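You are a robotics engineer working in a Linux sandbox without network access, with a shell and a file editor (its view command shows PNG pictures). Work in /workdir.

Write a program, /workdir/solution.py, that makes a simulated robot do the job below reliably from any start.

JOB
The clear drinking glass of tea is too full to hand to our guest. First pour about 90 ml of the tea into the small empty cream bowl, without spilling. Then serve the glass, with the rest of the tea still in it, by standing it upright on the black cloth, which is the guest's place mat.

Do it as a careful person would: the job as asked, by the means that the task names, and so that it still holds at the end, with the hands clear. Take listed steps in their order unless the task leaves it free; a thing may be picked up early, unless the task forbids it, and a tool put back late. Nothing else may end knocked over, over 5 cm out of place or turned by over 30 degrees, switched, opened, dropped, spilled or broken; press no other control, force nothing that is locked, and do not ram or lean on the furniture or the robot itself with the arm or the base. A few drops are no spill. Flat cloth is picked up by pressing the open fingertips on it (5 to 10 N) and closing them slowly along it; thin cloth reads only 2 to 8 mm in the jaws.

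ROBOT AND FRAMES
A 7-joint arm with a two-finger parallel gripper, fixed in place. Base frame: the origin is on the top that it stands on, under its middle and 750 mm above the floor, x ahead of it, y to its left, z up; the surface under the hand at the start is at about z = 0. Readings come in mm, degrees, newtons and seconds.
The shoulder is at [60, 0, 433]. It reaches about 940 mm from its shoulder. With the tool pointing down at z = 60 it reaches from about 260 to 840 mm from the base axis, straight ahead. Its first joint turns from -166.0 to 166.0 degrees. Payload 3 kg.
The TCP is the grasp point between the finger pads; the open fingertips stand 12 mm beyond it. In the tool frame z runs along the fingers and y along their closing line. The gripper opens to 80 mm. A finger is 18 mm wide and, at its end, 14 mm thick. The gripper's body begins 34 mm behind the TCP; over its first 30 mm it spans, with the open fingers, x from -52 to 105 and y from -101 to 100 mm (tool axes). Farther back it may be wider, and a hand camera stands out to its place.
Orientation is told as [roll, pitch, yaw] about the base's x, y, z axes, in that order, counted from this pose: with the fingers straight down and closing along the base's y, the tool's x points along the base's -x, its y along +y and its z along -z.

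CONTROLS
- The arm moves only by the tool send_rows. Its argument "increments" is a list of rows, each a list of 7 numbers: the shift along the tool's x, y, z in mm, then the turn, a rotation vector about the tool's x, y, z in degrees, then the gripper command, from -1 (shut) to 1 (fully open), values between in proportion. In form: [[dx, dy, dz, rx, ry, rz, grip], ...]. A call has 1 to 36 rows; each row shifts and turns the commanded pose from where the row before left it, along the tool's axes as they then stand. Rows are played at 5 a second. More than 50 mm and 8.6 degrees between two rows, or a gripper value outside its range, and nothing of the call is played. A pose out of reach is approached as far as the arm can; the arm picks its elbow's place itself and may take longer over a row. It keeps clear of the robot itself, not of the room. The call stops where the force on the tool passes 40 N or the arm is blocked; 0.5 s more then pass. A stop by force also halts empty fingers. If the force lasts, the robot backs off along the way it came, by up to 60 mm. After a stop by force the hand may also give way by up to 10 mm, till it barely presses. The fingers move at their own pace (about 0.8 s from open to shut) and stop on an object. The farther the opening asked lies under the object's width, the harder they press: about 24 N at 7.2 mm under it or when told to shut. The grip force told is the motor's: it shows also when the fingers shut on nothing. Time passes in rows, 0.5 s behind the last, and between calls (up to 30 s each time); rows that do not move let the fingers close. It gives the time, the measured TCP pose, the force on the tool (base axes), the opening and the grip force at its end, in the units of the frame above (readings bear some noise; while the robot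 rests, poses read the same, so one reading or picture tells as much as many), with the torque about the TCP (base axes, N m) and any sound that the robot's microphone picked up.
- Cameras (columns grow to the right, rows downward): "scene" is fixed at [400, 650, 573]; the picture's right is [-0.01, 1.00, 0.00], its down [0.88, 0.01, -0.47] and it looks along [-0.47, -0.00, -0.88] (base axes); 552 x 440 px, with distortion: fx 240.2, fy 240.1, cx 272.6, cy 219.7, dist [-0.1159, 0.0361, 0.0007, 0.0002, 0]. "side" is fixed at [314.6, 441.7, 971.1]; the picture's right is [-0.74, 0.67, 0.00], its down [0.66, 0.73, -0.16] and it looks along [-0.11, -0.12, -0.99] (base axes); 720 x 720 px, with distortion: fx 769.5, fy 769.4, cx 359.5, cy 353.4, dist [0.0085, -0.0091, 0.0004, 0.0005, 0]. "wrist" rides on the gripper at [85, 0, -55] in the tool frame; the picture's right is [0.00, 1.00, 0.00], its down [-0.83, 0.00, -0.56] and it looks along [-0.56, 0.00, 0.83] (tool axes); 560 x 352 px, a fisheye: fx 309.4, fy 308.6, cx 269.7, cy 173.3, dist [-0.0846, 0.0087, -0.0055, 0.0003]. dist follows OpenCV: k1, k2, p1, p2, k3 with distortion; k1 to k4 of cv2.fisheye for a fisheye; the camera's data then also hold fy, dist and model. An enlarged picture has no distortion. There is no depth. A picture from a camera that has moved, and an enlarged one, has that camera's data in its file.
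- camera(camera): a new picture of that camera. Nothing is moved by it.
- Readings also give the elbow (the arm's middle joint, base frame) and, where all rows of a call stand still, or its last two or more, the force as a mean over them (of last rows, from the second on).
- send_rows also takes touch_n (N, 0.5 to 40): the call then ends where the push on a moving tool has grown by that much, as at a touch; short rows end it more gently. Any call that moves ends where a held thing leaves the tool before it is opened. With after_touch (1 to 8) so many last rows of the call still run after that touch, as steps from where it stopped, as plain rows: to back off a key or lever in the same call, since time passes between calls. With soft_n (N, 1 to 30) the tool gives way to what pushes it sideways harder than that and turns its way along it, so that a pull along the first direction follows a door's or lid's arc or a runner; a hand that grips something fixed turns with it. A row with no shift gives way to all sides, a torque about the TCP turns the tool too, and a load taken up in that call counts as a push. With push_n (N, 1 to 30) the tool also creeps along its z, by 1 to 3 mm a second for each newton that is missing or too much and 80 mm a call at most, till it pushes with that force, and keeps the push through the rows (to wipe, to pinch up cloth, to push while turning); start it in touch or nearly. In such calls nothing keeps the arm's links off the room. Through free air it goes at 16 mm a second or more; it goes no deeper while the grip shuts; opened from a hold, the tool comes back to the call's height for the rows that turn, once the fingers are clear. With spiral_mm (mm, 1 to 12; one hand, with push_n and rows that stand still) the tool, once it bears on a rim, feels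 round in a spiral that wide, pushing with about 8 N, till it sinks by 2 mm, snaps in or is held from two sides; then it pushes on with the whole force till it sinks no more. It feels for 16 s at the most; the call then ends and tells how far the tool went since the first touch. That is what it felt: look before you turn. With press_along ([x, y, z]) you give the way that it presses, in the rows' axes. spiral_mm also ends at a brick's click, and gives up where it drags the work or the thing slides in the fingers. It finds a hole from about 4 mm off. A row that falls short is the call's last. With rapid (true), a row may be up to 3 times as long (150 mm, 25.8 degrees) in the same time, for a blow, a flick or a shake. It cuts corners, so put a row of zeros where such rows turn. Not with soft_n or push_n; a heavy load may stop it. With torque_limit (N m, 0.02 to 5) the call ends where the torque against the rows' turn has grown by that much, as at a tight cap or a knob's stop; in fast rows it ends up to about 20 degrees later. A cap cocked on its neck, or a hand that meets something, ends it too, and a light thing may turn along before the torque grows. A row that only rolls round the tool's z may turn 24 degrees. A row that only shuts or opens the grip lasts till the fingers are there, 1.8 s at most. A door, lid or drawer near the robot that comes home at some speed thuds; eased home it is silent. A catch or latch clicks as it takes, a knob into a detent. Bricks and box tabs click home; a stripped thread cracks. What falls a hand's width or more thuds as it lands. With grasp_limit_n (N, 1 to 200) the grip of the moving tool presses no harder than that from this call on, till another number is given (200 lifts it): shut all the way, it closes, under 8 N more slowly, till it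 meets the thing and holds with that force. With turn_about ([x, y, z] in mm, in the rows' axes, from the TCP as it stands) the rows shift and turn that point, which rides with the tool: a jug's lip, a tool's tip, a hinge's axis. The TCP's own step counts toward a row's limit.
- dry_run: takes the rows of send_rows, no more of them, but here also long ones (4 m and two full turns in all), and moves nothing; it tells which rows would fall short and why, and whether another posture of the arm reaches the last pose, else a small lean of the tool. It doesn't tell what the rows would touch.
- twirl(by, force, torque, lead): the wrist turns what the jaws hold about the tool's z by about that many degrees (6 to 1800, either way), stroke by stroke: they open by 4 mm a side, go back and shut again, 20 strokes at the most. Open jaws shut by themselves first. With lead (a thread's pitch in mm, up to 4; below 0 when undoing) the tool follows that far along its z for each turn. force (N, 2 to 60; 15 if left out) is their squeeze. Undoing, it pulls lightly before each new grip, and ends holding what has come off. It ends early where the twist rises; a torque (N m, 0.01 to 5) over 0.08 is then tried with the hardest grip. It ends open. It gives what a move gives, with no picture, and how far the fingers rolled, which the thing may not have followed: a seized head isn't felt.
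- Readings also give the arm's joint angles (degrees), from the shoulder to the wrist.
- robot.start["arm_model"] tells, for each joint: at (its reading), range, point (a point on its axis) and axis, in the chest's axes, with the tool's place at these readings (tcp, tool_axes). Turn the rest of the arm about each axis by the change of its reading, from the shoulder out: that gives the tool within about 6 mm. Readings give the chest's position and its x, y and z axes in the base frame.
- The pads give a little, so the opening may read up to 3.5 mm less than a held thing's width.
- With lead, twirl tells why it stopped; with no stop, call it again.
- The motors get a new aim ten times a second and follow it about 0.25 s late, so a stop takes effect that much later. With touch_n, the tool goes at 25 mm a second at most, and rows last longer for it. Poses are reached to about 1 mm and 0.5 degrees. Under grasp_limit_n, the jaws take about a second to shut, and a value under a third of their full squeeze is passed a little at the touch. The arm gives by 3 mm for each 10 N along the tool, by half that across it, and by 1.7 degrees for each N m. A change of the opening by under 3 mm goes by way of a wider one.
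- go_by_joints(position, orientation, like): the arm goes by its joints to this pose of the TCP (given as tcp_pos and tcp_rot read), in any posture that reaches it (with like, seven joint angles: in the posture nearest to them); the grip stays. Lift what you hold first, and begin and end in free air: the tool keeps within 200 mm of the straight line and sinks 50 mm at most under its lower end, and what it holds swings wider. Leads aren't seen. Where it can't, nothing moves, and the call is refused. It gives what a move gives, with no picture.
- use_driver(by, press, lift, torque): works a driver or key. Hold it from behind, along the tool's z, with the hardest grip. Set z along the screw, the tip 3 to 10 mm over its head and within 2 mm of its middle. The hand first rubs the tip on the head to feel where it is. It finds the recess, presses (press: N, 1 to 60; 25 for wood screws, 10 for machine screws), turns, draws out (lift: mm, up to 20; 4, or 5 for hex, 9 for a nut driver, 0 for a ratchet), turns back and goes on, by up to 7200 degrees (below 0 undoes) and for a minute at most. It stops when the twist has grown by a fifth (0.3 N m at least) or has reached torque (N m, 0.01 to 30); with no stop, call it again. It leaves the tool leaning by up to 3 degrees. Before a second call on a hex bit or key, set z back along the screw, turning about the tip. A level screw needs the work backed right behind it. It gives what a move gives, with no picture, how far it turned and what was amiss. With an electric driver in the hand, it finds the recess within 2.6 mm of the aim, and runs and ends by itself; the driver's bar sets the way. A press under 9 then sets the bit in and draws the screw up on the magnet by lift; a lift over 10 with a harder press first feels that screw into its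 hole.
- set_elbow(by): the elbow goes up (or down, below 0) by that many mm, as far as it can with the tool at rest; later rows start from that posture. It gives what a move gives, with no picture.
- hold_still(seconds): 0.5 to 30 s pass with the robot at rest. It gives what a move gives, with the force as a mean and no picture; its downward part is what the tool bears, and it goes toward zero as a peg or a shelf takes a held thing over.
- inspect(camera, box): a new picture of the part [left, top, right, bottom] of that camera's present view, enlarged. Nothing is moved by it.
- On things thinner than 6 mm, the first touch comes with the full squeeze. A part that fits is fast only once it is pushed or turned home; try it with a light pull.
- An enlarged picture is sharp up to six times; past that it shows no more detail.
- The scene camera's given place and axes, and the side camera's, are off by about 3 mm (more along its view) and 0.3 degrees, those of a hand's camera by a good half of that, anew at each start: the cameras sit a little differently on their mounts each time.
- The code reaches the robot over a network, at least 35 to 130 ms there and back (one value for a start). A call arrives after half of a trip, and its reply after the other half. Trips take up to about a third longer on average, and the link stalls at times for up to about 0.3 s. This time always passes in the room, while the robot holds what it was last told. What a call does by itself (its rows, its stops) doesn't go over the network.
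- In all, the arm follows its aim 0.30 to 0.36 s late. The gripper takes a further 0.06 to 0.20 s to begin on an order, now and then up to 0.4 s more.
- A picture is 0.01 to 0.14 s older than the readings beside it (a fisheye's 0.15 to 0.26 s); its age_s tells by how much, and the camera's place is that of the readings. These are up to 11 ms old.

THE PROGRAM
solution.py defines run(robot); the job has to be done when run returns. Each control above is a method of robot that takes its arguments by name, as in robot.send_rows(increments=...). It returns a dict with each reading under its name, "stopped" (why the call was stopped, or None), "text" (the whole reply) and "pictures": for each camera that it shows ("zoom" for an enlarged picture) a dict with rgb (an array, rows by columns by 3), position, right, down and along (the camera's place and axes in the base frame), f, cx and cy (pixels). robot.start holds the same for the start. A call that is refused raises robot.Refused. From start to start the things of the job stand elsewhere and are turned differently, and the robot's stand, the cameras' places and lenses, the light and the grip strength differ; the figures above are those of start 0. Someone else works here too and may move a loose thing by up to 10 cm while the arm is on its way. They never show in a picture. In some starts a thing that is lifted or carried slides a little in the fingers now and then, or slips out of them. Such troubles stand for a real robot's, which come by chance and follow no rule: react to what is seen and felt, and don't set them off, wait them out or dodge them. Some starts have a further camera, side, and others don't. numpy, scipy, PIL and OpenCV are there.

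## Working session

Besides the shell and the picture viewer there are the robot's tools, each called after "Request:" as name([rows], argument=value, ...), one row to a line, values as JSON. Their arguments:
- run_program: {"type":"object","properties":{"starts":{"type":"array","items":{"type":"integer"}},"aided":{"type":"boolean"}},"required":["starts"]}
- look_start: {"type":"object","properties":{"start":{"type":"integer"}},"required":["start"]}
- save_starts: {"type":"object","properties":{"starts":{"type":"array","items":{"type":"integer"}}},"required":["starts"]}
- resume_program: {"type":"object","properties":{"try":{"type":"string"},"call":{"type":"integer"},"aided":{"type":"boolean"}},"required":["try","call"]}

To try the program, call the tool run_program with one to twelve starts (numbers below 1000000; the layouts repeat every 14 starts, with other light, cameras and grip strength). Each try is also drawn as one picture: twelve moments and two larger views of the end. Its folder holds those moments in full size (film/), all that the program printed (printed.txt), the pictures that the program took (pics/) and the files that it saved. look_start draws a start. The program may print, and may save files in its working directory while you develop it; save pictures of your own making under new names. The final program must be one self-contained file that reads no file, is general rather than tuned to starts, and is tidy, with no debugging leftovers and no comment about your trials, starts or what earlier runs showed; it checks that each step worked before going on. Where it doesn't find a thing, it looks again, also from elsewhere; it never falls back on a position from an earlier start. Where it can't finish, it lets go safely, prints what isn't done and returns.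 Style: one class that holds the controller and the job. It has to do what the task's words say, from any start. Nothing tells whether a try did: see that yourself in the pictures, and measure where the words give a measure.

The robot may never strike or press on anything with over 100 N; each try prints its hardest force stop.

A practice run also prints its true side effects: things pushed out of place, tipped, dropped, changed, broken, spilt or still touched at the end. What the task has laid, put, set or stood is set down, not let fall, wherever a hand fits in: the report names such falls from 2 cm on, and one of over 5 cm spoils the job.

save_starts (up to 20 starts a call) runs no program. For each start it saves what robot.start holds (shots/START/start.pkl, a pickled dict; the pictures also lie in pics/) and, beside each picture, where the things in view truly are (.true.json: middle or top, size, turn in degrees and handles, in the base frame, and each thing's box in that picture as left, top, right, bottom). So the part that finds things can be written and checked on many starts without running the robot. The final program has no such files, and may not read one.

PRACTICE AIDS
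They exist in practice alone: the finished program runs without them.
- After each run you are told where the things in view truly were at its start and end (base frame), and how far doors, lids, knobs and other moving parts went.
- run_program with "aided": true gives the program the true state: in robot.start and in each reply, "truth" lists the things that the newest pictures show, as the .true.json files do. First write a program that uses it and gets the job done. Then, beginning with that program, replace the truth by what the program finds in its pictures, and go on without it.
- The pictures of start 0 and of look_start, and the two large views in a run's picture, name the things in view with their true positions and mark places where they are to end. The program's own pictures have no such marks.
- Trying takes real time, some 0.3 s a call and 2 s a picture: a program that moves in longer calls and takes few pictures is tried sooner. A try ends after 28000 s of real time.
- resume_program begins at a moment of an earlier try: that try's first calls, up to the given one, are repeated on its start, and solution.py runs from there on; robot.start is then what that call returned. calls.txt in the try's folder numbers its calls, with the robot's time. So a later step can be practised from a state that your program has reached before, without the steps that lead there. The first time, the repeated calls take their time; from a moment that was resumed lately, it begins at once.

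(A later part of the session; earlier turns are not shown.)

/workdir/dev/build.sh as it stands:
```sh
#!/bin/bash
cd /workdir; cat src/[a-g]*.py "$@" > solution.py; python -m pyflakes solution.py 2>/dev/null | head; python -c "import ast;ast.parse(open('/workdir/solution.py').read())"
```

Request:
run_program(starts=[5000,5001,5002,5003,5004,5005,5006,5007,5008,5009,5010,5011], aided=false)

```text
start 5000: the program ran to its end; ended at 138 s after 60 calls; force stops 0; side effects: none; picture: runs/035_start5000/film.png
truly, at the start (base frame, mm): brush water glass middle [388.0, 670.0, 46.0], turned 156.0 degrees; brush bowl middle [363.0, 409.0, 23.0], turned 81.0 degrees; work cloth middle [122.0, 499.0, 1.0]; pen case lid middle [-11.0, 500.0, 22.0], turned to -0.0 degrees (shut 0.0, open 115.0); pen case middle [-11.0, 500.0, 7.0], turned 45.0 degrees; rosy sticker pack middle [-125.0, 353.0, 39.0], turned 0.0 degrees; eraser middle [-77.0, 543.0, 7.0], turned 63.0 degrees; landscape sticker pack middle [-133.0, 351.0, 38.0], turned 0.0 degrees; pebble sticker pack middle [-127.0, 335.0, 33.0], turned 0.0 degrees; mini glue bottle middle [-102.0, 503.0, 11.0], turned -21.0 degrees; memo flag pack middle [-118.0, 435.0, 1.0], turned -26.0 degrees; bunny sticker book middle [-144.0, 357.0, 29.0], turned 0.0 degrees
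truly, at the end (base frame, mm): brush water glass middle [120.0, 481.0, 47.0], turned 161.0 degrees; brush bowl middle [363.0, 409.0, 23.0], turned 81.0 degrees; work cloth middle [122.0, 499.0, 1.0]; pen case lid middle [-11.0, 500.0, 22.0], turned to -0.0 degrees (shut 0.0, open 115.0); pen case middle [-11.0, 500.0, 7.0], turned 45.0 degrees; rosy sticker pack middle [-125.0, 353.0, 39.0], turned 0.0 degrees; pebble sticker pack middle [-127.0, 335.0, 33.0], turned 0.0 degrees; landscape sticker pack middle [-133.0, 351.0, 38.0], turned 0.0 degrees; bunny sticker book middle [-144.0, 357.0, 29.0], turned 0.0 degrees; bear sticker book middle [-144.0, 336.0, 27.0], turned 0.0 degrees; checked sticker pack middle [-139.0, 294.0, 27.0], turned 0.0 degrees; toadstool sticker book middle [-144.0, 318.0, 26.0], turned 0.0 degrees; memo flag pack middle [-118.0, 435.0, 1.0], turned -26.0 degrees; vine sticker pack middle [-154.0, 370.0, 35.0], turned 0.0 degrees; eraser middle [-77.0, 543.0, 7.0], turned 63.0 degrees; star sticker book middle [-144.0, 301.0, 25.0], turned 0.0 degrees
truly, parts that move: pen case lid turns from 0 (shut) to 115 (open) degrees: -0 at the start, -0 to -0 on the way, -0 at the end; resin lamp switch slides from 0 (shut) to 12 (open) mm: 0 at the start, 0 to 0 on the way, 0 at the end; resin lamp drawer slides from 0 (shut) to 105 (open) mm: 0 at the start, 0 to 0 on the way, 0 at the end
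Done: about 86 ml are in the bowl, and the glass stands on the cloth.

start 5001: the program ran to its end; ended at 145 s after 61 calls; force stops 0; side effects: none; picture: runs/035_start5001/film.png
truly, at the start (base frame, mm): brush water glass middle [335.0, 701.0, 46.0], turned 37.0 degrees; brush bowl middle [378.0, 470.0, 23.0], turned 110.0 degrees; work cloth middle [51.0, 500.0, 1.0]; pen case lid middle [-81.0, 500.0, 22.0], turned to -0.0 degrees (shut 0.0, open 115.0); pen case middle [-81.0, 500.0, 7.0], turned 45.0 degrees; eraser middle [-148.0, 543.0, 7.0], turned 63.0 degrees; mini memo pad middle [-166.0, 559.0, 6.0], turned 63.0 degrees; open-fronted desk box middle [-164.0, 640.0, 32.0], turned 44.0 degrees; mini glue bottle middle [-173.0, 503.0, 11.0], turned -21.0 degrees; wide cloud washi tape middle [-229.0, 565.0, 79.0], turned 63.0 degrees; memo block middle [-188.0, 483.0, 3.0], turned -29.0 degrees; memo flag pack middle [-189.0, 435.0, 1.0], turned -26.0 degrees; rosy sticker pack middle [-196.0, 353.0, 39.0], turned 0.0 degrees; narrow dotted washi tape middle [-241.0, 454.0, 63.0], turned 76.0 degrees; wide moss washi tape middle [-239.0, 525.0, 59.0], turned 40.0 degrees; landscape sticker pack middle [-203.0, 351.0, 38.0], turned 0.0 degrees
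truly, at the end (base frame, mm): brush water glass middle [41.0, 440.0, 47.0], turned 160.0 degrees; brush bowl middle [378.0, 470.0, 23.0], turned 110.0 degrees; work cloth middle [51.0, 500.0, 1.0]; pen case lid middle [-81.0, 500.0, 22.0], turned to -0.0 degrees (shut 0.0, open 115.0); pen case middle [-81.0, 500.0, 7.0], turned 45.0 degrees; eraser middle [-148.0, 543.0, 7.0], turned 63.0 degrees; rosy sticker pack middle [-196.0, 353.0, 39.0], turned 0.0 degrees
truly, parts that move: pen case lid turns from 0 (shut) to 115 (open) degrees: -0 at the start, -0 to -0 on the way, -0 at the end; resin lamp switch slides from 0 (shut) to 12 (open) mm: 0 at the start, 0 to 0 on the way, 0 at the end; resin lamp drawer slides from 0 (shut) to 105 (open) mm: 0 at the start, 0 to 0 on the way, 0 at the end
Done: about 87 ml are in the bowl, and the glass stands on the cloth.

start 5002: the program ran to its end; ended at 133 s after 60 calls; force stops 0; side effects: none; picture: runs/035_start5002/film.png
truly, at the start (base frame, mm): brush water glass middle [288.0, 715.0, 46.0], turned -140.0 degrees; brush bowl middle [256.0, 400.0, 23.0], turned 143.0 degrees; work cloth middle [51.0, 500.0, 1.0]; pen case lid middle [-81.0, 500.0, 22.0], turned to -0.0 degrees (shut 0.0, open 115.0)
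truly, at the end (base frame, mm): brush water glass middle [125.0, 521.0, 47.0], turned -136.0 degrees; brush bowl middle [256.0, 400.0, 23.0], turned 143.0 degrees; work cloth middle [51.0, 500.0, 1.0]; pen case lid middle [-81.0, 500.0, 22.0], turned to -0.0 degrees (shut 0.0, open 115.0); pen case middle [-81.0, 500.0, 7.0], turned 45.0 degrees; rosy sticker pack middle [-196.0, 353.0, 39.0], turned 0.0 degrees; landscape sticker pack middle [-203.0, 351.0, 38.0], turned 0.0 degrees; pebble sticker pack middle [-198.0, 335.0, 33.0], turned 0.0 degrees; narrow dotted washi tape middle [-241.0, 454.0, 63.0], turned 76.0 degrees; eraser middle [-148.0, 543.0, 7.0], turned 63.0 degrees; wash washi tape middle [-250.0, 446.0, 73.0], turned -123.0 degrees; mini glue bottle middle [-173.0, 503.0, 11.0], turned -21.0 degrees; memo flag pack middle [-189.0, 435.0, 1.0], turned -26.0 degrees; bunny sticker book middle [-215.0, 357.0, 29.0], turned 0.0 degrees; vine sticker pack middle [-224.0, 370.0, 35.0], turned 0.0 degrees; memo block middle [-188.0, 483.0, 3.0], turned -29.0 degrees
truly, parts that move: pen case lid turns from 0 (shut) to 115 (open) degrees: -0 at the start, -0 to -0 on the way, -0 at the end; resin lamp drawer slides from 0 (shut) to 105 (open) mm: 0 at the start, 0 to 0 on the way, 0 at the end; resin lamp switch slides from 0 (shut) to 12 (open) mm: 0 at the start, 0 to 0 on the way, 0 at the end
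Done: about 81 ml are in the bowl, and the glass stands on the cloth.

start 5003: the program ran to its end; ended at 140 s after 60 calls; force stops 0; side effects: none; picture: runs/035_start5003/film.png
truly, at the start (base frame, mm): brush water glass middle [349.0, 765.0, 46.0], turned -83.0 degrees; brush bowl middle [335.0, 433.0, 23.0], turned -29.0 degrees; work cloth middle [86.0, 535.0, 1.0]; wash washi tape middle [-215.0, 481.0, 73.0], turned -123.0 degrees; pen case lid middle [-46.0, 535.0, 22.0], turned to -0.0 degrees (shut 0.0, open 115.0); blossom washi tape middle [-234.0, 485.0, 83.0], turned 53.0 degrees; narrow dotted washi tape middle [-205.0, 490.0, 63.0], turned 76.0 degrees; rosy sticker pack middle [-161.0, 388.0, 39.0], turned 0.0 degrees; glitter washi tape middle [-226.0, 466.0, 69.0], turned -23.0 degrees; landscape sticker pack middle [-168.0, 386.0, 38.0], turned 0.0 degrees; wide garden washi tape middle [-223.0, 578.0, 88.0], turned 25.0 degrees; wide cloud washi tape middle [-194.0, 601.0, 79.0], turned 63.0 degrees; wide leaf washi tape middle [-211.0, 517.0, 57.0], turned 55.0 degrees; pen case middle [-46.0, 535.0, 7.0], turned 45.0 degrees; pebble sticker pack middle [-162.0, 370.0, 33.0], turned 0.0 degrees; wide moss washi tape middle [-203.0, 561.0, 59.0], turned 40.0 degrees
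truly, at the end (base frame, mm): brush water glass middle [81.0, 499.0, 47.0], turned -60.0 degrees; brush bowl middle [335.0, 433.0, 23.0], turned -29.0 degrees; work cloth middle [86.0, 535.0, 1.0]; pen case lid middle [-46.0, 535.0, 22.0], turned to -0.0 degrees (shut 0.0, open 115.0); pen case middle [-46.0, 535.0, 7.0], turned 45.0 degrees; rosy sticker pack middle [-161.0, 388.0, 39.0], turned 0.0 degrees; pebble sticker pack middle [-162.0, 370.0, 33.0], turned 0.0 degrees; landscape sticker pack middle [-168.0, 386.0, 38.0], turned 0.0 degrees; checked sticker pack middle [-174.0, 330.0, 27.0], turned 0.0 degrees; toadstool sticker book middle [-179.0, 353.0, 26.0], turned 0.0 degrees; star sticker book middle [-179.0, 336.0, 25.0], turned 0.0 degrees; memo flag pack middle [-154.0, 471.0, 1.0], turned -26.0 degrees; vine sticker pack middle [-189.0, 406.0, 35.0], turned 0.0 degrees; bunny sticker pack middle [-188.0, 353.0, 34.0], turned 0.0 degrees; eraser middle [-113.0, 579.0, 7.0], turned 63.0 degrees; posy sticker pack middle [-187.0, 334.0, 28.0], turned 0.0 degrees
truly, parts that move: pen case lid turns from 0 (shut) to 115 (open) degrees: -0 at the start, -0 to -0 on the way, -0 at the end; resin lamp switch slides from 0 (shut) to 12 (open) mm: 0 at the start, 0 to 0 on the way, 0 at the end; resin lamp drawer slides from 0 (shut) to 105 (open) mm: 0 at the start, 0 to 0 on the way, 0 at the end
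Done: about 89 ml are in the bowl, and the glass stands on the cloth.

start 5004: the program ran to its end; ended at 137 s after 60 calls; force stops 0; side effects: none; picture: runs/035_start5004/film.png
truly, at the start (base frame, mm): brush water glass middle [339.0, 773.0, 46.0], turned 161.0 degrees; brush bowl middle [300.0, 393.0, 23.0], turned 129.0 degrees; work cloth middle [51.0, 500.0, 1.0]; pen case lid middle [-81.0, 500.0, 22.0], turned to -0.0 degrees (shut 0.0, open 115.0); pen case middle [-81.0, 500.0, 7.0], turned 45.0 degrees; eraser middle [-148.0, 543.0, 7.0], turned 63.0 degrees; rosy sticker pack middle [-196.0, 353.0, 39.0], turned 0.0 degrees; wide cloud washi tape middle [-229.0, 565.0, 79.0], turned 63.0 degrees; mini glue bottle middle [-173.0, 503.0, 11.0], turned -21.0 degrees; landscape sticker pack middle [-203.0, 351.0, 38.0], turned 0.0 degrees; wash washi tape middle [-250.0, 446.0, 73.0], turned -123.0 degrees; pebble sticker pack middle [-198.0, 335.0, 33.0], turned 0.0 degrees; mini memo pad middle [-166.0, 559.0, 6.0], turned 63.0 degrees; wide moss washi tape middle [-239.0, 525.0, 59.0], turned 40.0 degrees; memo block middle [-188.0, 483.0, 3.0], turned -29.0 degrees; wide garden washi tape middle [-258.0, 542.0, 88.0], turned 25.0 degrees
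truly, at the end (base frame, mm): brush water glass middle [41.0, 459.0, 47.0], turned -142.0 degrees; brush bowl middle [300.0, 393.0, 23.0], turned 129.0 degrees; work cloth middle [51.0, 499.0, 1.0]; pen case lid middle [-81.0, 500.0, 22.0], turned to -0.0 degrees (shut 0.0, open 115.0); pen case middle [-81.0, 500.0, 7.0], turned 45.0 degrees; rosy sticker pack middle [-196.0, 353.0, 39.0], turned 0.0 degrees; pebble sticker pack middle [-198.0, 335.0, 33.0], turned 0.0 degrees; landscape sticker pack middle [-203.0, 351.0, 38.0], turned 0.0 degrees; eraser middle [-148.0, 543.0, 7.0], turned 63.0 degrees; bunny sticker book middle [-215.0, 357.0, 29.0], turned 0.0 degrees; memo flag pack middle [-189.0, 435.0, 1.0], turned -26.0 degrees; bear sticker book middle [-215.0, 336.0, 27.0], turned 0.0 degrees; checked sticker pack middle [-210.0, 294.0, 27.0], turned 0.0 degrees; mini glue bottle middle [-173.0, 503.0, 11.0], turned -21.0 degrees; toadstool sticker book middle [-214.0, 318.0, 26.0], turned 0.0 degrees; vine sticker pack middle [-224.0, 370.0, 35.0], turned 0.0 degrees
truly, parts that move: pen case lid turns from 0 (shut) to 115 (open) degrees: -0 at the start, -0 to -0 on the way, -0 at the end; resin lamp switch slides from 0 (shut) to 12 (open) mm: 0 at the start, 0 to 0 on the way, 0 at the end; resin lamp drawer slides from 0 (shut) to 105 (open) mm: 0 at the start, 0 to 0 on the way, 0 at the end
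Done: about 90 ml are in the bowl, and the glass stands on the cloth.

start 5005: the program ran to its end; ended at 202 s after 94 calls; force stops 0; side effects: none; picture: runs/035_start5005/film.png
truly, at the start (base frame, mm): brush water glass middle [306.0, 675.0, 46.0], turned 47.0 degrees; brush bowl middle [306.0, 399.0, 23.0], turned -139.0 degrees; work cloth middle [86.0, 535.0, 1.0]; pen case lid middle [-46.0, 535.0, 22.0], turned to -0.0 degrees (shut 0.0, open 115.0)
truly, at the end (base frame, mm): brush water glass middle [141.0, 563.0, 47.0], turned 62.0 degrees; brush bowl middle [306.0, 399.0, 23.0], turned -139.0 degrees; work cloth middle [86.0, 535.0, 1.0]; pen case lid middle [-46.0, 535.0, 22.0], turned to -0.0 degrees (shut 0.0, open 115.0); pen case middle [-46.0, 535.0, 7.0], turned 45.0 degrees; rosy sticker pack middle [-161.0, 388.0, 39.0], turned 0.0 degrees; landscape sticker pack middle [-168.0, 386.0, 38.0], turned 0.0 degrees; pebble sticker pack middle [-162.0, 370.0, 33.0], turned 0.0 degrees; narrow dotted washi tape middle [-205.0, 490.0, 63.0], turned 76.0 degrees; vine sticker pack middle [-189.0, 406.0, 35.0], turned 0.0 degrees; memo flag pack middle [-154.0, 471.0, 1.0], turned -26.0 degrees; wash washi tape middle [-215.0, 481.0, 73.0], turned -123.0 degrees; eraser middle [-113.0, 579.0, 7.0], turned 63.0 degrees; mini glue bottle middle [-138.0, 538.0, 11.0], turned -21.0 degrees; memo block middle [-153.0, 518.0, 3.0], turned -29.0 degrees; bunny sticker pack middle [-188.0, 353.0, 34.0], turned 0.0 degrees
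truly, parts that move: pen case lid turns from 0 (shut) to 115 (open) degrees: -0 at the start, -0 to -0 on the way, -0 at the end; resin lamp drawer slides from 0 (shut) to 105 (open) mm: 0 at the start, 0 to 0 on the way, 0 at the end; resin lamp switch slides from 0 (shut) to 12 (open) mm: 0 at the start, 0 to 0 on the way, 0 at the end
Setback: the glass has slid too far in the fingers.
Done: about 88 ml are in the bowl, and the glass stands on the cloth.

start 5006: the program ran to its end; ended at 139 s after 60 calls; force stops 0; side effects: none; picture: runs/035_start5006/film.png
truly, at the start (base frame, mm): brush water glass middle [291.0, 701.0, 46.0], turned -80.0 degrees; brush bowl middle [397.0, 379.0, 23.0], turned -112.0 degrees; work cloth middle [51.0, 500.0, 1.0]
truly, at the end (base frame, mm): brush water glass middle [84.0, 497.0, 47.0], turned -41.0 degrees; brush bowl middle [397.0, 379.0, 23.0], turned -112.0 degrees; work cloth middle [51.0, 500.0, 1.0]; pen case lid middle [-81.0, 500.0, 22.0], turned to -0.0 degrees (shut 0.0, open 115.0); pen case middle [-81.0, 500.0, 7.0], turned 45.0 degrees
truly, parts that move: resin lamp switch slides from 0 (shut) to 12 (open) mm: 0 at the start, 0 to 0 on the way, 0 at the end; resin lamp drawer slides from 0 (shut) to 105 (open) mm: 0 at the start, 0 to 0 on the way, 0 at the end; pen case lid turns from 0 (shut) to 115 (open) degrees: -0 at the start, -0 to -0 on the way, -0 at the end
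Done: about 90 ml are in the bowl, and the glass stands on the cloth.

start 5007: the program ran to its end; ended at 142 s after 60 calls; force stops 0; side effects: none; picture: runs/035_start5007/film.png
truly, at the start (base frame, mm): brush water glass middle [229.0, 765.0, 46.0], turned -95.0 degrees; brush bowl middle [395.0, 416.0, 23.0], turned -163.0 degrees; work cloth middle [51.0, 500.0, 1.0]; pen case lid middle [-81.0, 500.0, 22.0], turned to -0.0 degrees (shut 0.0, open 115.0); pen case middle [-81.0, 500.0, 7.0], turned 45.0 degrees
truly, at the end (base frame, mm): brush water glass middle [60.0, 478.0, 47.0], turned -63.0 degrees; brush bowl middle [395.0, 416.0, 23.0], turned -163.0 degrees; work cloth middle [51.0, 500.0, 1.0]; pen case lid middle [-81.0, 500.0, 22.0], turned to -0.0 degrees (shut 0.0, open 115.0); pen case middle [-81.0, 500.0, 7.0], turned 45.0 degrees; rosy sticker pack middle [-196.0, 353.0, 39.0], turned 0.0 degrees; pebble sticker pack middle [-198.0, 335.0, 33.0], turned 0.0 degrees; landscape sticker pack middle [-203.0, 351.0, 38.0], turned 0.0 degrees; eraser middle [-148.0, 543.0, 7.0], turned 63.0 degrees; mini glue bottle middle [-173.0, 503.0, 11.0], turned -21.0 degrees
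truly, parts that move: pen case lid turns from 0 (shut) to 115 (open) degrees: -0 at the start, -0 to -0 on the way, -0 at the end; resin lamp switch slides from 0 (shut) to 12 (open) mm: 0 at the start, 0 to 0 on the way, 0 at the end; resin lamp drawer slides from 0 (shut) to 105 (open) mm: 0 at the start, 0 to 0 on the way, 0 at the end
Done: about 89 ml are in the bowl, and the glass stands on the cloth.

start 5008: the program ran to its end; ended at 133 s after 60 calls; force stops 0; side effects: none; picture: runs/035_start5008/film.png
truly, at the start (base frame, mm): brush water glass middle [206.0, 750.0, 46.0], turned 118.0 degrees; brush bowl middle [378.0, 474.0, 23.0], turned 133.0 degrees; work cloth middle [51.0, 500.0, 1.0]
truly, at the end (base frame, mm): brush water glass middle [82.0, 498.0, 47.0], turned 144.0 degrees; brush bowl middle [378.0, 474.0, 23.0], turned 133.0 degrees; work cloth middle [51.0, 500.0, 1.0]; pen case lid middle [-81.0, 500.0, 22.0], turned to -0.0 degrees (shut 0.0, open 115.0); pen case middle [-81.0, 500.0, 7.0], turned 45.0 degrees; rosy sticker pack middle [-196.0, 353.0, 39.0], turned 0.0 degrees; pebble sticker pack middle [-198.0, 335.0, 33.0], turned 0.0 degrees; landscape sticker pack middle [-203.0, 351.0, 38.0], turned 0.0 degrees; eraser middle [-148.0, 543.0, 7.0], turned 63.0 degrees; mini glue bottle middle [-173.0, 503.0, 11.0], turned -21.0 degrees; memo flag pack middle [-189.0, 435.0, 1.0], turned -26.0 degrees
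truly, parts that move: resin lamp switch slides from 0 (shut) to 12 (open) mm: 0 at the start, 0 to 0 on the way, 0 at the end; pen case lid turns from 0 (shut) to 115 (open) degrees: -0 at the start, -0 to -0 on the way, -0 at the end; resin lamp drawer slides from 0 (shut) to 105 (open) mm: 0 at the start, 0 to 0 on the way, 0 at the end
Done: about 89 ml are in the bowl, and the glass stands on the cloth.

start 5009: the program ran to its end; ended at 134 s after 60 calls; force stops 0; side effects: none; picture: runs/035_start5009/film.png
truly, at the start (base frame, mm): brush water glass middle [359.0, 751.0, 46.0], turned -159.0 degrees; brush bowl middle [377.0, 392.0, 23.0], turned 133.0 degrees; work cloth middle [51.0, 500.0, 1.0]
truly, at the end (base frame, mm): brush water glass middle [64.0, 478.0, 47.0], turned -118.0 degrees; brush bowl middle [377.0, 392.0, 23.0], turned 133.0 degrees; work cloth middle [51.0, 500.0, 1.0]; pen case lid middle [-81.0, 500.0, 22.0], turned to -0.0 degrees (shut 0.0, open 115.0); pen case middle [-81.0, 500.0, 7.0], turned 45.0 degrees; rosy sticker pack middle [-196.0, 353.0, 39.0], turned 0.0 degrees; pebble sticker pack middle [-198.0, 335.0, 33.0], turned 0.0 degrees; landscape sticker pack middle [-203.0, 351.0, 38.0], turned 0.0 degrees; eraser middle [-148.0, 543.0, 7.0], turned 63.0 degrees
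truly, parts that move: resin lamp switch slides from 0 (shut) to 12 (open) mm: 0 at the start, 0 to 0 on the way, 0 at the end; resin lamp drawer slides from 0 (shut) to 105 (open) mm: 0 at the start, 0 to 0 on the way, 0 at the end; pen case lid turns from 0 (shut) to 115 (open) degrees: -0 at the start, -0 to -0 on the way, -0 at the end
Done: about 89 ml are in the bowl, and the glass stands on the cloth.

start 5010: the program ran to its end; ended at 139 s after 60 calls; force stops 0; side effects: none; picture: runs/035_start5010/film.png
truly, at the start (base frame, mm): brush water glass middle [318.0, 827.0, 46.0], turned -71.0 degrees; brush bowl middle [374.0, 373.0, 23.0], turned 164.0 degrees; work cloth middle [51.0, 500.0, 1.0]; pen case lid middle [-81.0, 500.0, 22.0], turned to -0.0 degrees (shut 0.0, open 115.0); pen case middle [-81.0, 500.0, 7.0], turned 45.0 degrees; rosy sticker pack middle [-196.0, 353.0, 39.0], turned 0.0 degrees; wash washi tape middle [-250.0, 446.0, 73.0], turned -123.0 degrees; narrow dotted washi tape middle [-241.0, 454.0, 63.0], turned 76.0 degrees; landscape sticker pack middle [-203.0, 351.0, 38.0], turned 0.0 degrees; blossom washi tape middle [-270.0, 450.0, 83.0], turned 53.0 degrees; pebble sticker pack middle [-198.0, 335.0, 33.0], turned 0.0 degrees; glitter washi tape middle [-261.0, 431.0, 69.0], turned -23.0 degrees; vine sticker pack middle [-224.0, 370.0, 35.0], turned 0.0 degrees; wide leaf washi tape middle [-246.0, 481.0, 57.0], turned 55.0 degrees; bunny sticker book middle [-215.0, 357.0, 29.0], turned 0.0 degrees; wide cloud washi tape middle [-229.0, 565.0, 79.0], turned 63.0 degrees
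truly, at the end (base frame, mm): brush water glass middle [63.0, 480.0, 47.0], turned -25.0 degrees; brush bowl middle [374.0, 373.0, 23.0], turned 164.0 degrees; work cloth middle [51.0, 500.0, 1.0]; pen case lid middle [-81.0, 500.0, 22.0], turned to -0.0 degrees (shut 0.0, open 115.0); pen case middle [-81.0, 500.0, 7.0], turned 45.0 degrees; rosy sticker pack middle [-196.0, 353.0, 39.0], turned 0.0 degrees; pebble sticker pack middle [-198.0, 335.0, 33.0], turned 0.0 degrees; landscape sticker pack middle [-203.0, 351.0, 38.0], turned 0.0 degrees; eraser middle [-148.0, 543.0, 7.0], turned 63.0 degrees; mini glue bottle middle [-173.0, 503.0, 11.0], turned -21.0 degrees; memo flag pack middle [-189.0, 435.0, 1.0], turned -26.0 degrees
truly, parts that move: pen case lid turns from 0 (shut) to 115 (open) degrees: -0 at the start, -0 to -0 on the way, -0 at the end; resin lamp switch slides from 0 (shut) to 12 (open) mm: 0 at the start, 0 to 0 on the way, 0 at the end; resin lamp drawer slides from 0 (shut) to 105 (open) mm: 0 at the start, 0 to 0 on the way, 0 at the end
Done: about 89 ml are in the bowl, and the glass stands on the cloth.

start 5011: the program ran to its end; ended at 134 s after 60 calls; force stops 0; side effects: none; picture: runs/035_start5011/film.png
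truly, at the start (base frame, mm): brush water glass middle [825.0, -412.0, 46.0], turned -78.0 degrees; brush bowl middle [448.0, -491.0, 23.0], turned 145.0 degrees; work cloth middle [500.0, -121.0, 1.0]; pen case lid middle [500.0, 11.0, 22.0], turned to -0.0 degrees (shut 0.0, open 115.0); pen case middle [500.0, 11.0, 7.0], turned -45.0 degrees; eraser middle [543.0, 77.0, 7.0], turned -27.0 degrees; rosy sticker pack middle [353.0, 125.0, 39.0], turned -90.0 degrees; mini glue bottle middle [503.0, 102.0, 11.0], turned -111.0 degrees; wide cloud washi tape middle [565.0, 158.0, 79.0], turned -27.0 degrees; landscape sticker pack middle [351.0, 133.0, 38.0], turned -90.0 degrees; mini memo pad middle [559.0, 95.0, 6.0], turned -27.0 degrees; narrow dotted washi tape middle [454.0, 170.0, 63.0], turned -14.0 degrees; wash washi tape middle [446.0, 180.0, 73.0], turned 147.0 degrees; pebble sticker pack middle [335.0, 127.0, 33.0], turned -90.0 degrees; memo block middle [483.0, 117.0, 3.0], turned -119.0 degrees; memo flag pack middle [435.0, 118.0, 1.0], turned -116.0 degrees
truly, at the end (base frame, mm): brush water glass middle [458.0, -122.0, 47.0], turned -37.0 degrees; brush bowl middle [448.0, -491.0, 23.0], turned 146.0 degrees; work cloth middle [500.0, -122.0, 1.0]; pen case lid middle [500.0, 11.0, 22.0], turned to -0.0 degrees (shut 0.0, open 115.0); pen case middle [500.0, 11.0, 7.0], turned -45.0 degrees; rosy sticker pack middle [353.0, 125.0, 39.0], turned -90.0 degrees; pebble sticker pack middle [335.0, 127.0, 33.0], turned -90.0 degrees; landscape sticker pack middle [351.0, 133.0, 38.0], turned -90.0 degrees; checked sticker pack middle [294.0, 139.0, 27.0], turned -90.0 degrees; bunny sticker book middle [357.0, 144.0, 29.0], turned -90.0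 degrees; toadstool sticker book middle [318.0, 144.0, 26.0], turned -90.0 degrees; star sticker book middle [301.0, 144.0, 25.0], turned -90.0 degrees; bunny sticker pack middle [318.0, 153.0, 34.0], turned -90.0 degrees; vine sticker pack middle [370.0, 154.0, 35.0], turned -90.0 degrees; memo flag pack middle [435.0, 118.0, 1.0], turned -116.0 degrees; posy sticker pack middle [298.0, 152.0, 28.0], turned -90.0 degrees
truly, parts that move: pen case lid turns from 0 (shut) to 115 (open) degrees: -0 at the start, -0 to -0 on the way, -0 at the end; resin lamp switch slides from 0 (shut) to 12 (open) mm: 0 at the start, 0 to 0 on the way, 0 at the end; resin lamp drawer slides from 0 (shut) to 105 (open) mm: 0 at the start, 0 to 0 on the way, 0 at the end
Done: about 92 ml are in the bowl, and the glass stands on the cloth.
```

```bash
cd /workdir && ls runs/035_start5000/pics | tail -12; python - <<'E'
import glob,cv2,numpy as np
tiles=[]
for d in sorted(glob.glob('runs/035_start*')):
    f=sorted(glob.glob(d+'/pics/*_wrist.png'))[-1]
    im=cv2.imread(f); im=cv2.resize(im,(480,302)); im=np.clip(255*(im/255.)**0.75,0,255).astype(np.uint8)
    cv2.putText(im,d[-4:],(8,22),0,0.7,(0,255,255),2); tiles.append(im)
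cv2.imwrite('dev/m.png',np.vstack([np.hstack(tiles[i:i+4]) for i in range(0,12,4)]))
E
```

```text
063_wrist.json
063_wrist.png
065_wrist.json
065_wrist.png
072_side.json
072_side.png
073_scene.json
073_scene.png
074_wrist.json
074_wrist.png
075_zoom.json
075_zoom.png
```

View /workdir/dev/m.png

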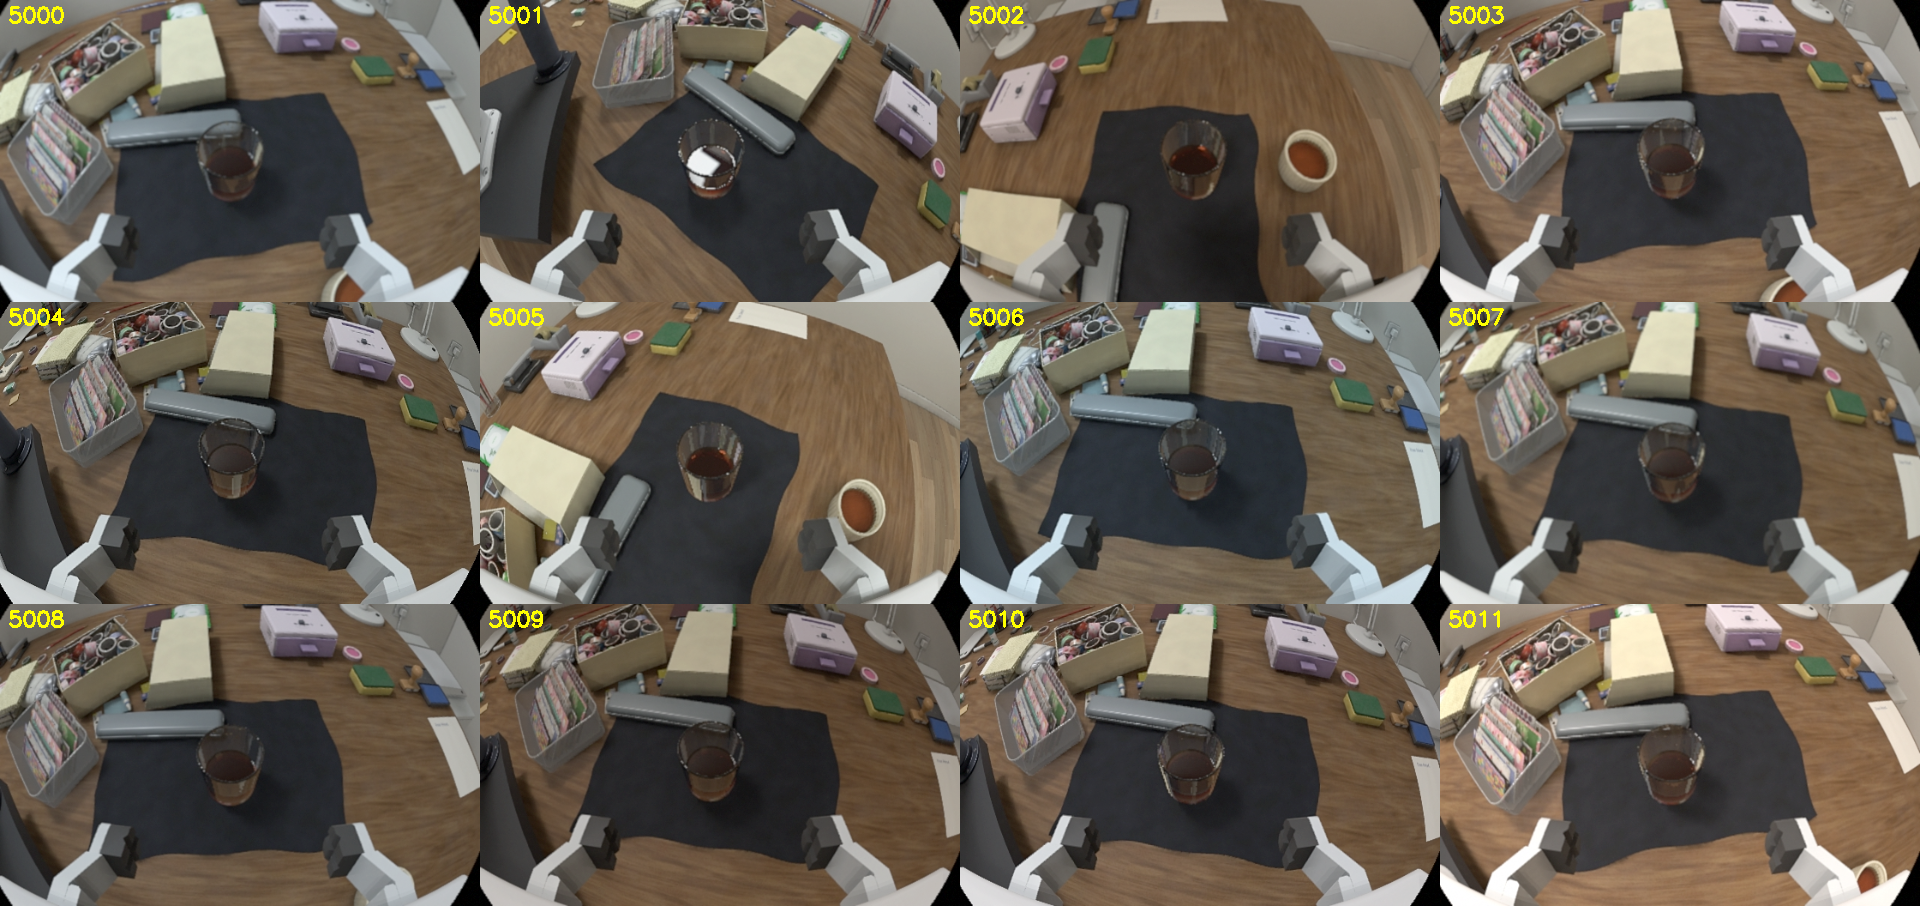

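Request:
run_program(starts=[5012,5013], aided=false)

```text
start 5012: the program ran to its end; ended at 294 s after 133 calls; force stops 0; side effects: none; picture: runs/036_start5012/film.png
truly, at the start (base frame, mm): brush water glass middle [302.0, 616.0, 46.0], turned 122.0 degrees; brush bowl middle [354.0, 350.0, 23.0], turned 77.0 degrees; work cloth middle [51.0, 500.0, 1.0]
truly, at the end (base frame, mm): brush water glass middle [63.0, 480.0, 47.0], turned 140.0 degrees; brush bowl middle [354.0, 350.0, 23.0], turned 77.0 degrees; work cloth middle [51.0, 500.0, 1.0]; pen case lid middle [-81.0, 500.0, 22.0], turned to -0.0 degrees (shut 0.0, open 115.0); pen case middle [-81.0, 500.0, 7.0], turned 45.0 degrees; rosy sticker pack middle [-196.0, 353.0, 39.0], turned 0.0 degrees; pebble sticker pack middle [-198.0, 335.0, 33.0], turned 0.0 degrees; landscape sticker pack middle [-203.0, 351.0, 38.0], turned 0.0 degrees; eraser middle [-148.0, 543.0, 7.0], turned 63.0 degrees
truly, parts that move: pen case lid turns from 0 (shut) to 115 (open) degrees: -0 at the start, -0 to -0 on the way, -0 at the end; resin lamp switch slides from 0 (shut) to 12 (open) mm: 0 at the start, 0 to 0 on the way, 0 at the end; resin lamp drawer slides from 0 (shut) to 105 (open) mm: 0 at the start, 0 to 0 on the way, 0 at the end
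Setback: the glass has slid too far in the fingers.
Done: about 89 ml are in the bowl, and the glass stands on the cloth.

start 5013: the program ran to its end; ended at 194 s after 77 calls; force stops 0; side effects: none; picture: runs/036_start5013/film.png
truly, at the start (base frame, mm): brush water glass middle [313.0, 746.0, 46.0], turned 131.0 degrees; brush bowl middle [210.0, 363.0, 23.0], turned -134.0 degrees; work cloth middle [51.0, 500.0, 1.0]; blossom washi tape middle [-270.0, 450.0, 83.0], turned 53.0 degrees; wash washi tape middle [-250.0, 446.0, 73.0], turned -123.0 degrees; glitter washi tape middle [-261.0, 431.0, 69.0], turned -23.0 degrees; narrow dotted washi tape middle [-241.0, 454.0, 63.0], turned 76.0 degrees; wide garden washi tape middle [-258.0, 542.0, 88.0], turned 25.0 degrees; wide leaf washi tape middle [-246.0, 481.0, 57.0], turned 55.0 degrees; dahlia washi tape middle [-300.0, 470.0, 73.0], turned 71.0 degrees; wide cloud washi tape middle [-229.0, 565.0, 79.0], turned 63.0 degrees; lavender washi tape middle [-301.0, 437.0, 65.0], turned -15.0 degrees; plain washi tape middle [-264.0, 449.0, 50.0], turned 32.0 degrees; wide moss washi tape middle [-239.0, 525.0, 59.0], turned 40.0 degrees; wave washi tape middle [-293.0, 469.0, 63.0], turned 71.0 degrees; berry washi tape middle [-279.0, 502.0, 62.0], turned 50.0 degrees
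truly, at the end (base frame, mm): brush water glass middle [81.0, 560.0, 47.0], turned -142.0 degrees; brush bowl middle [210.0, 363.0, 23.0], turned -134.0 degrees; work cloth middle [51.0, 499.0, 1.0]; pen case lid middle [-81.0, 500.0, 22.0], turned to -0.0 degrees (shut 0.0, open 115.0); pen case middle [-81.0, 500.0, 7.0], turned 45.0 degrees; sponge middle [188.0, 873.0, 16.0]; resin lamp switch middle [-4.0, 858.0, 77.0], slid to 0.0 (shut 0.0, open 12.0)
truly, parts that move: resin lamp switch slides from 0 (shut) to 12 (open) mm: 0 at the start, 0 to 0 on the way, 0 at the end; resin lamp drawer slides from 0 (shut) to 105 (open) mm: 0 at the start, 0 to 0 on the way, 0 at the end; pen case lid turns from 0 (shut) to 115 (open) degrees: -0 at the start, -0 to -0 on the way, -0 at the end
Done: about 99 ml are in the bowl, and the glass stands on the cloth.
```

```bash
cd /workdir && for s in 5012 5013; do echo == $s; awk '{printf "%s:%s%s ", $1, $2, substr($4,1,4)}' runs/036_start$s/calls.txt | fold -w 220; echo; done; head -3 runs/036_start5013/calls.txt; sed -n '40,46p' runs/036_start5013/calls.txt
```

```text
== 5012
1:0.1came 2:0.3came 3:0.4came 4:2.4insp 5:2.9insp 6:5.1go_b 7:5.2came 8:5.3came 9:5.5came 10:7.3insp 11:7.8insp 12:25.0go_b 13:25.1came 14:25.5insp 15:28.1send 16:28.2came 17:33.4send 18:33.5came 19:36.0send 20:36.1came 
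21:38.4send 22:40.2send 23:40.3came 24:44.7send 25:44.8came 26:56.6hold 27:56.8came 28:62.0send 29:64.3send 30:64.5came 31:67.3send 32:67.4came 33:70.3send 34:70.4came 35:74.2send 36:74.3came 37:78.5send 38:80.3send 39:8
2.2send 40:82.3came 41:93.8hold 42:93.9came 43:96.9send 44:98.0send 45:98.2came 46:101.2send 47:101.4came 48:104.4send 49:104.5came 50:108.2send 51:108.3came 52:112.8send 53:114.5send 54:116.7send 55:116.8came 56:128.6ho
ld 57:128.7came 58:131.3send 59:132.5send 60:132.6came 61:135.9send 62:136.0came 63:139.6send 64:143.4send 65:143.5came 66:147.8send 67:147.9came 68:152.6send 69:152.7came 70:155.4send 71:156.5send 72:159.1send 73:162.2s
end 74:162.4came 75:162.5came 76:162.6came 77:164.4insp 78:164.8insp 79:167.7go_b 80:167.8came 81:167.9came 82:168.0came 83:169.8insp 84:170.2insp 85:188.8go_b 86:188.8came 87:189.3insp 88:191.8send 89:191.9came 90:197.2
send 91:197.3came 92:199.8send 93:199.9came 94:202.2send 95:204.0send 96:204.1came 97:208.7send 98:208.8came 99:220.7hold 100:220.8came 101:226.5send 102:228.9send 103:229.0came 104:232.7send 105:232.8came 106:236.2send 
107:236.3came 108:240.1send 109:240.2came 110:244.9send 111:246.6send 112:248.8send 113:248.9came 114:260.9hold 115:261.0came 116:262.5came 117:262.6came 118:262.7came 119:268.3send 120:272.1send 121:272.2came 122:276.4s
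end 123:276.5came 124:281.5send 125:281.6came 126:284.6send 127:285.7send 128:288.3send 129:291.4send 130:291.5came 131:291.6came 132:291.7came 133:293.9insp 
== 5013
1:0.1came 2:0.2came 3:0.2came 4:2.2insp 5:2.7insp 6:8.4go_b 7:8.5came 8:8.5came 9:8.6came 10:10.4insp 11:10.7insp 12:30.6go_b 13:30.6came 14:31.0insp 15:33.6send 16:33.6came 17:38.9send 18:38.9came 19:41.4send 20:41.4cam
e 21:43.6send 22:45.4send 23:45.4came 24:49.5send 25:49.5came 26:61.4hold 27:61.4came 28:67.9send 29:69.4send 30:69.4came 31:72.3send 32:72.4came 33:75.1send 34:75.2came 35:78.5send 36:78.6came 37:82.9send 38:84.6send 39
:86.8send 40:86.8came 41:98.3hold 42:98.3came 43:101.2send 44:102.3send 45:102.4came 46:105.8send 47:105.8came 48:109.0send 49:109.0came 50:112.3send 51:112.3came 52:116.4send 53:118.1send 54:120.2send 55:120.2came 56:13
2.2hold 57:132.2came 58:164.1hold 59:164.1came 60:165.1came 61:165.2came 62:165.3came 63:170.3send 64:173.8send 65:173.9came 66:177.9send 67:177.9came 68:182.6send 69:182.6came 70:185.5send 71:186.6send 72:189.1send 73:1
92.2send 74:192.2came 75:192.3came 76:192.3came 77:194.2insp 
1 0.1 s camera
2 0.2 s camera
3 0.2 s camera
40 86.8 s camera
41 98.3 s hold_still
42 98.3 s camera
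43 101.2 s send_rows
44 102.3 s send_rows
45 102.4 s camera
46 105.8 s send_rows
```

View /workdir/runs/036_start5012/film.png

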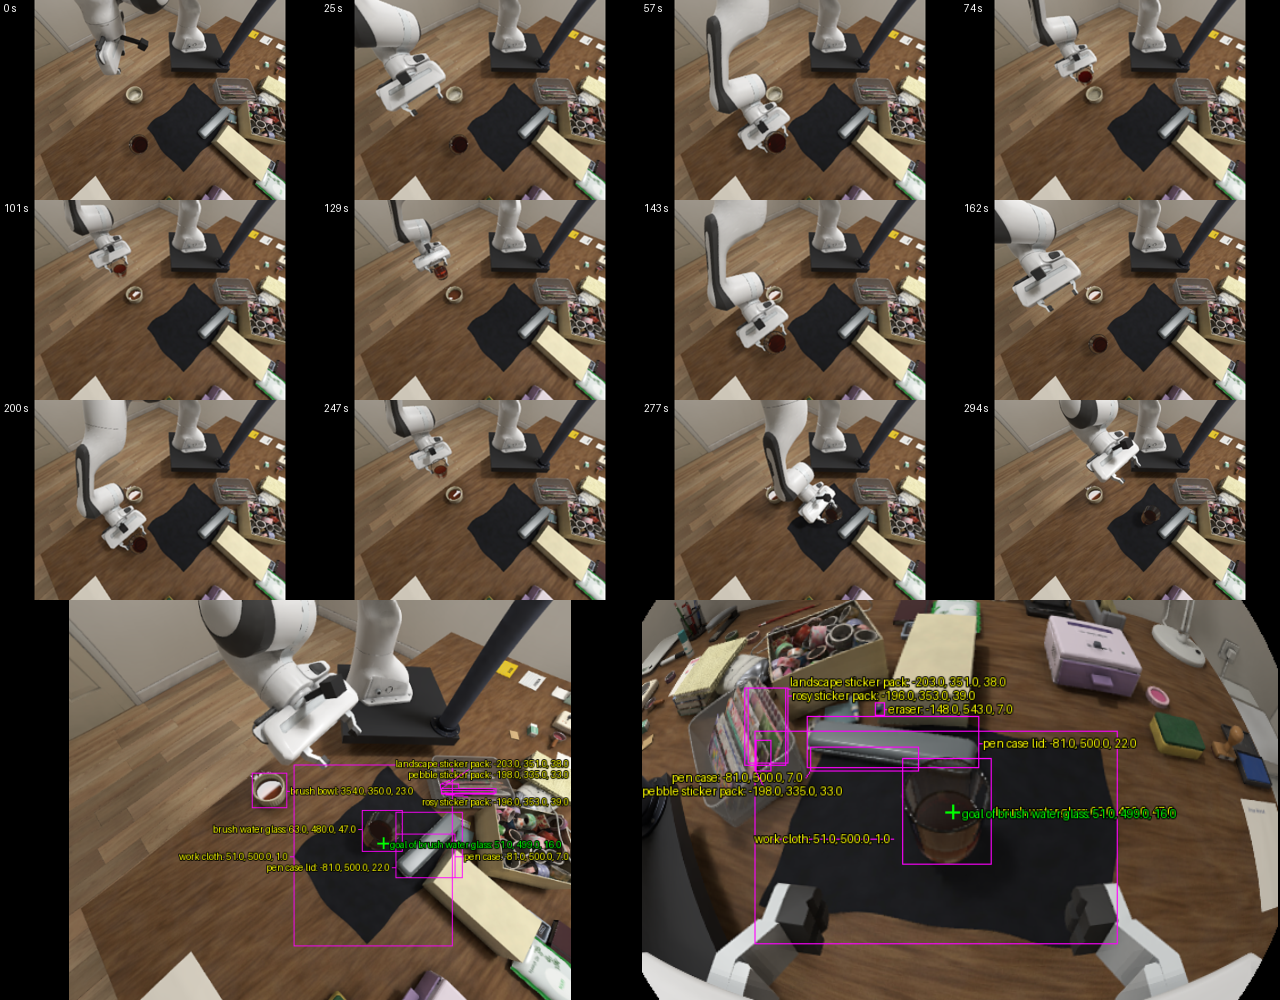

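View /workdir/runs/036_start5013/film.png

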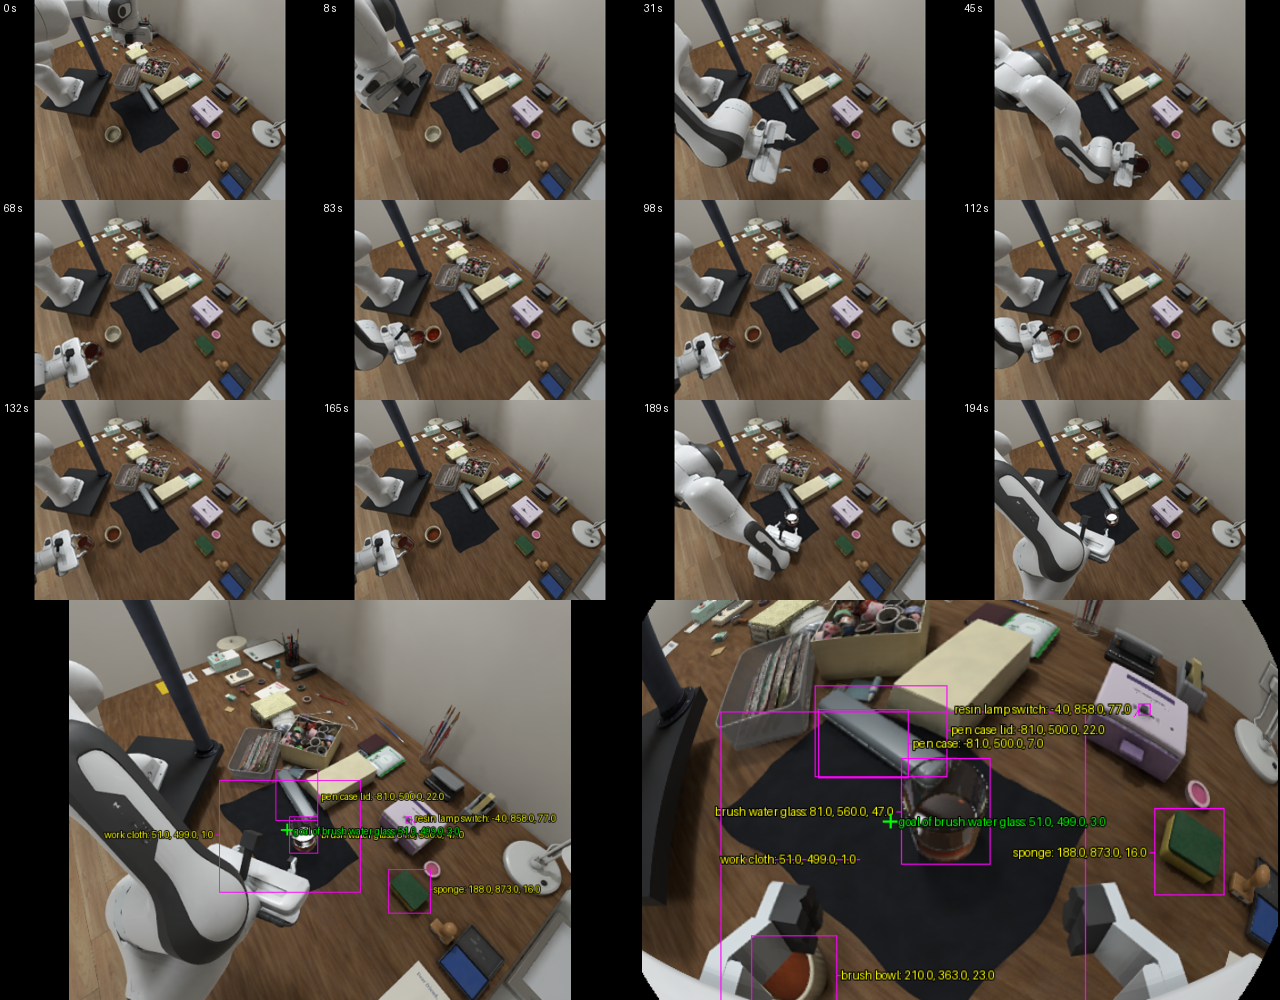

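```bash
cd /workdir && dev/build.sh dev/wrap.py
```

```text
(no output)
```

Request:
run_program(starts=[5012,5013], aided=true)

```text
start 5012: the program ran to its end; ended at 131 s after 60 calls; force stops 0; side effects: none; picture: runs/037_start5012/film.png
truly, at the start (base frame, mm): brush water glass middle [302.0, 616.0, 46.0], turned 122.0 degrees; brush bowl middle [354.0, 350.0, 23.0], turned 77.0 degrees; work cloth middle [51.0, 500.0, 1.0]
truly, at the end (base frame, mm): brush water glass middle [63.0, 478.0, 47.0], turned 137.0 degrees; brush bowl middle [354.0, 350.0, 23.0], turned 77.0 degrees; work cloth middle [51.0, 500.0, 1.0]; pen case lid middle [-81.0, 500.0, 22.0], turned to -0.0 degrees (shut 0.0, open 115.0); pen case middle [-81.0, 500.0, 7.0], turned 45.0 degrees; rosy sticker pack middle [-196.0, 353.0, 39.0], turned 0.0 degrees; pebble sticker pack middle [-198.0, 335.0, 33.0], turned 0.0 degrees; landscape sticker pack middle [-203.0, 351.0, 38.0], turned 0.0 degrees; eraser middle [-148.0, 543.0, 7.0], turned 63.0 degrees
truly, parts that move: pen case lid turns from 0 (shut) to 115 (open) degrees: -0 at the start, -0 to -0 on the way, -0 at the end; resin lamp switch slides from 0 (shut) to 12 (open) mm: 0 at the start, 0 to 0 on the way, 0 at the end; resin lamp drawer slides from 0 (shut) to 105 (open) mm: 0 at the start, 0 to 0 on the way, 0 at the end
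Done: about 86 ml are in the bowl, and the glass stands on the cloth.

start 5013: the program ran to its end; ended at 130 s after 60 calls; force stops 0; side effects: none; picture: runs/037_start5013/film.png
truly, at the start (base frame, mm): brush water glass middle [313.0, 746.0, 46.0], turned 131.0 degrees; brush bowl middle [210.0, 363.0, 23.0], turned -134.0 degrees; work cloth middle [51.0, 500.0, 1.0]; blossom washi tape middle [-270.0, 450.0, 83.0], turned 53.0 degrees; wash washi tape middle [-250.0, 446.0, 73.0], turned -123.0 degrees; glitter washi tape middle [-261.0, 431.0, 69.0], turned -23.0 degrees; narrow dotted washi tape middle [-241.0, 454.0, 63.0], turned 76.0 degrees; wide garden washi tape middle [-258.0, 542.0, 88.0], turned 25.0 degrees; wide leaf washi tape middle [-246.0, 481.0, 57.0], turned 55.0 degrees; dahlia washi tape middle [-300.0, 470.0, 73.0], turned 71.0 degrees; wide cloud washi tape middle [-229.0, 565.0, 79.0], turned 63.0 degrees; lavender washi tape middle [-301.0, 437.0, 65.0], turned -15.0 degrees; plain washi tape middle [-264.0, 449.0, 50.0], turned 32.0 degrees; wide moss washi tape middle [-239.0, 525.0, 59.0], turned 40.0 degrees; wave washi tape middle [-293.0, 469.0, 63.0], turned 71.0 degrees; berry washi tape middle [-279.0, 502.0, 62.0], turned 50.0 degrees
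truly, at the end (base frame, mm): brush water glass middle [82.0, 559.0, 47.0], turned -152.0 degrees; brush bowl middle [210.0, 363.0, 23.0], turned -134.0 degrees; work cloth middle [51.0, 499.0, 1.0]; pen case lid middle [-81.0, 500.0, 22.0], turned to -0.0 degrees (shut 0.0, open 115.0); pen case middle [-81.0, 500.0, 7.0], turned 45.0 degrees; sponge middle [188.0, 873.0, 16.0]; resin lamp switch middle [-4.0, 858.0, 77.0], slid to 0.0 (shut 0.0, open 12.0)
truly, parts that move: resin lamp switch slides from 0 (shut) to 12 (open) mm: 0 at the start, 0 to 0 on the way, 0 at the end; resin lamp drawer slides from 0 (shut) to 105 (open) mm: 0 at the start, 0 to 0 on the way, 0 at the end; pen case lid turns from 0 (shut) to 115 (open) degrees: -0 at the start, -0 to -0 on the way, -0 at the end
Done: about 89 ml are in the bowl, and the glass stands on the cloth.
```

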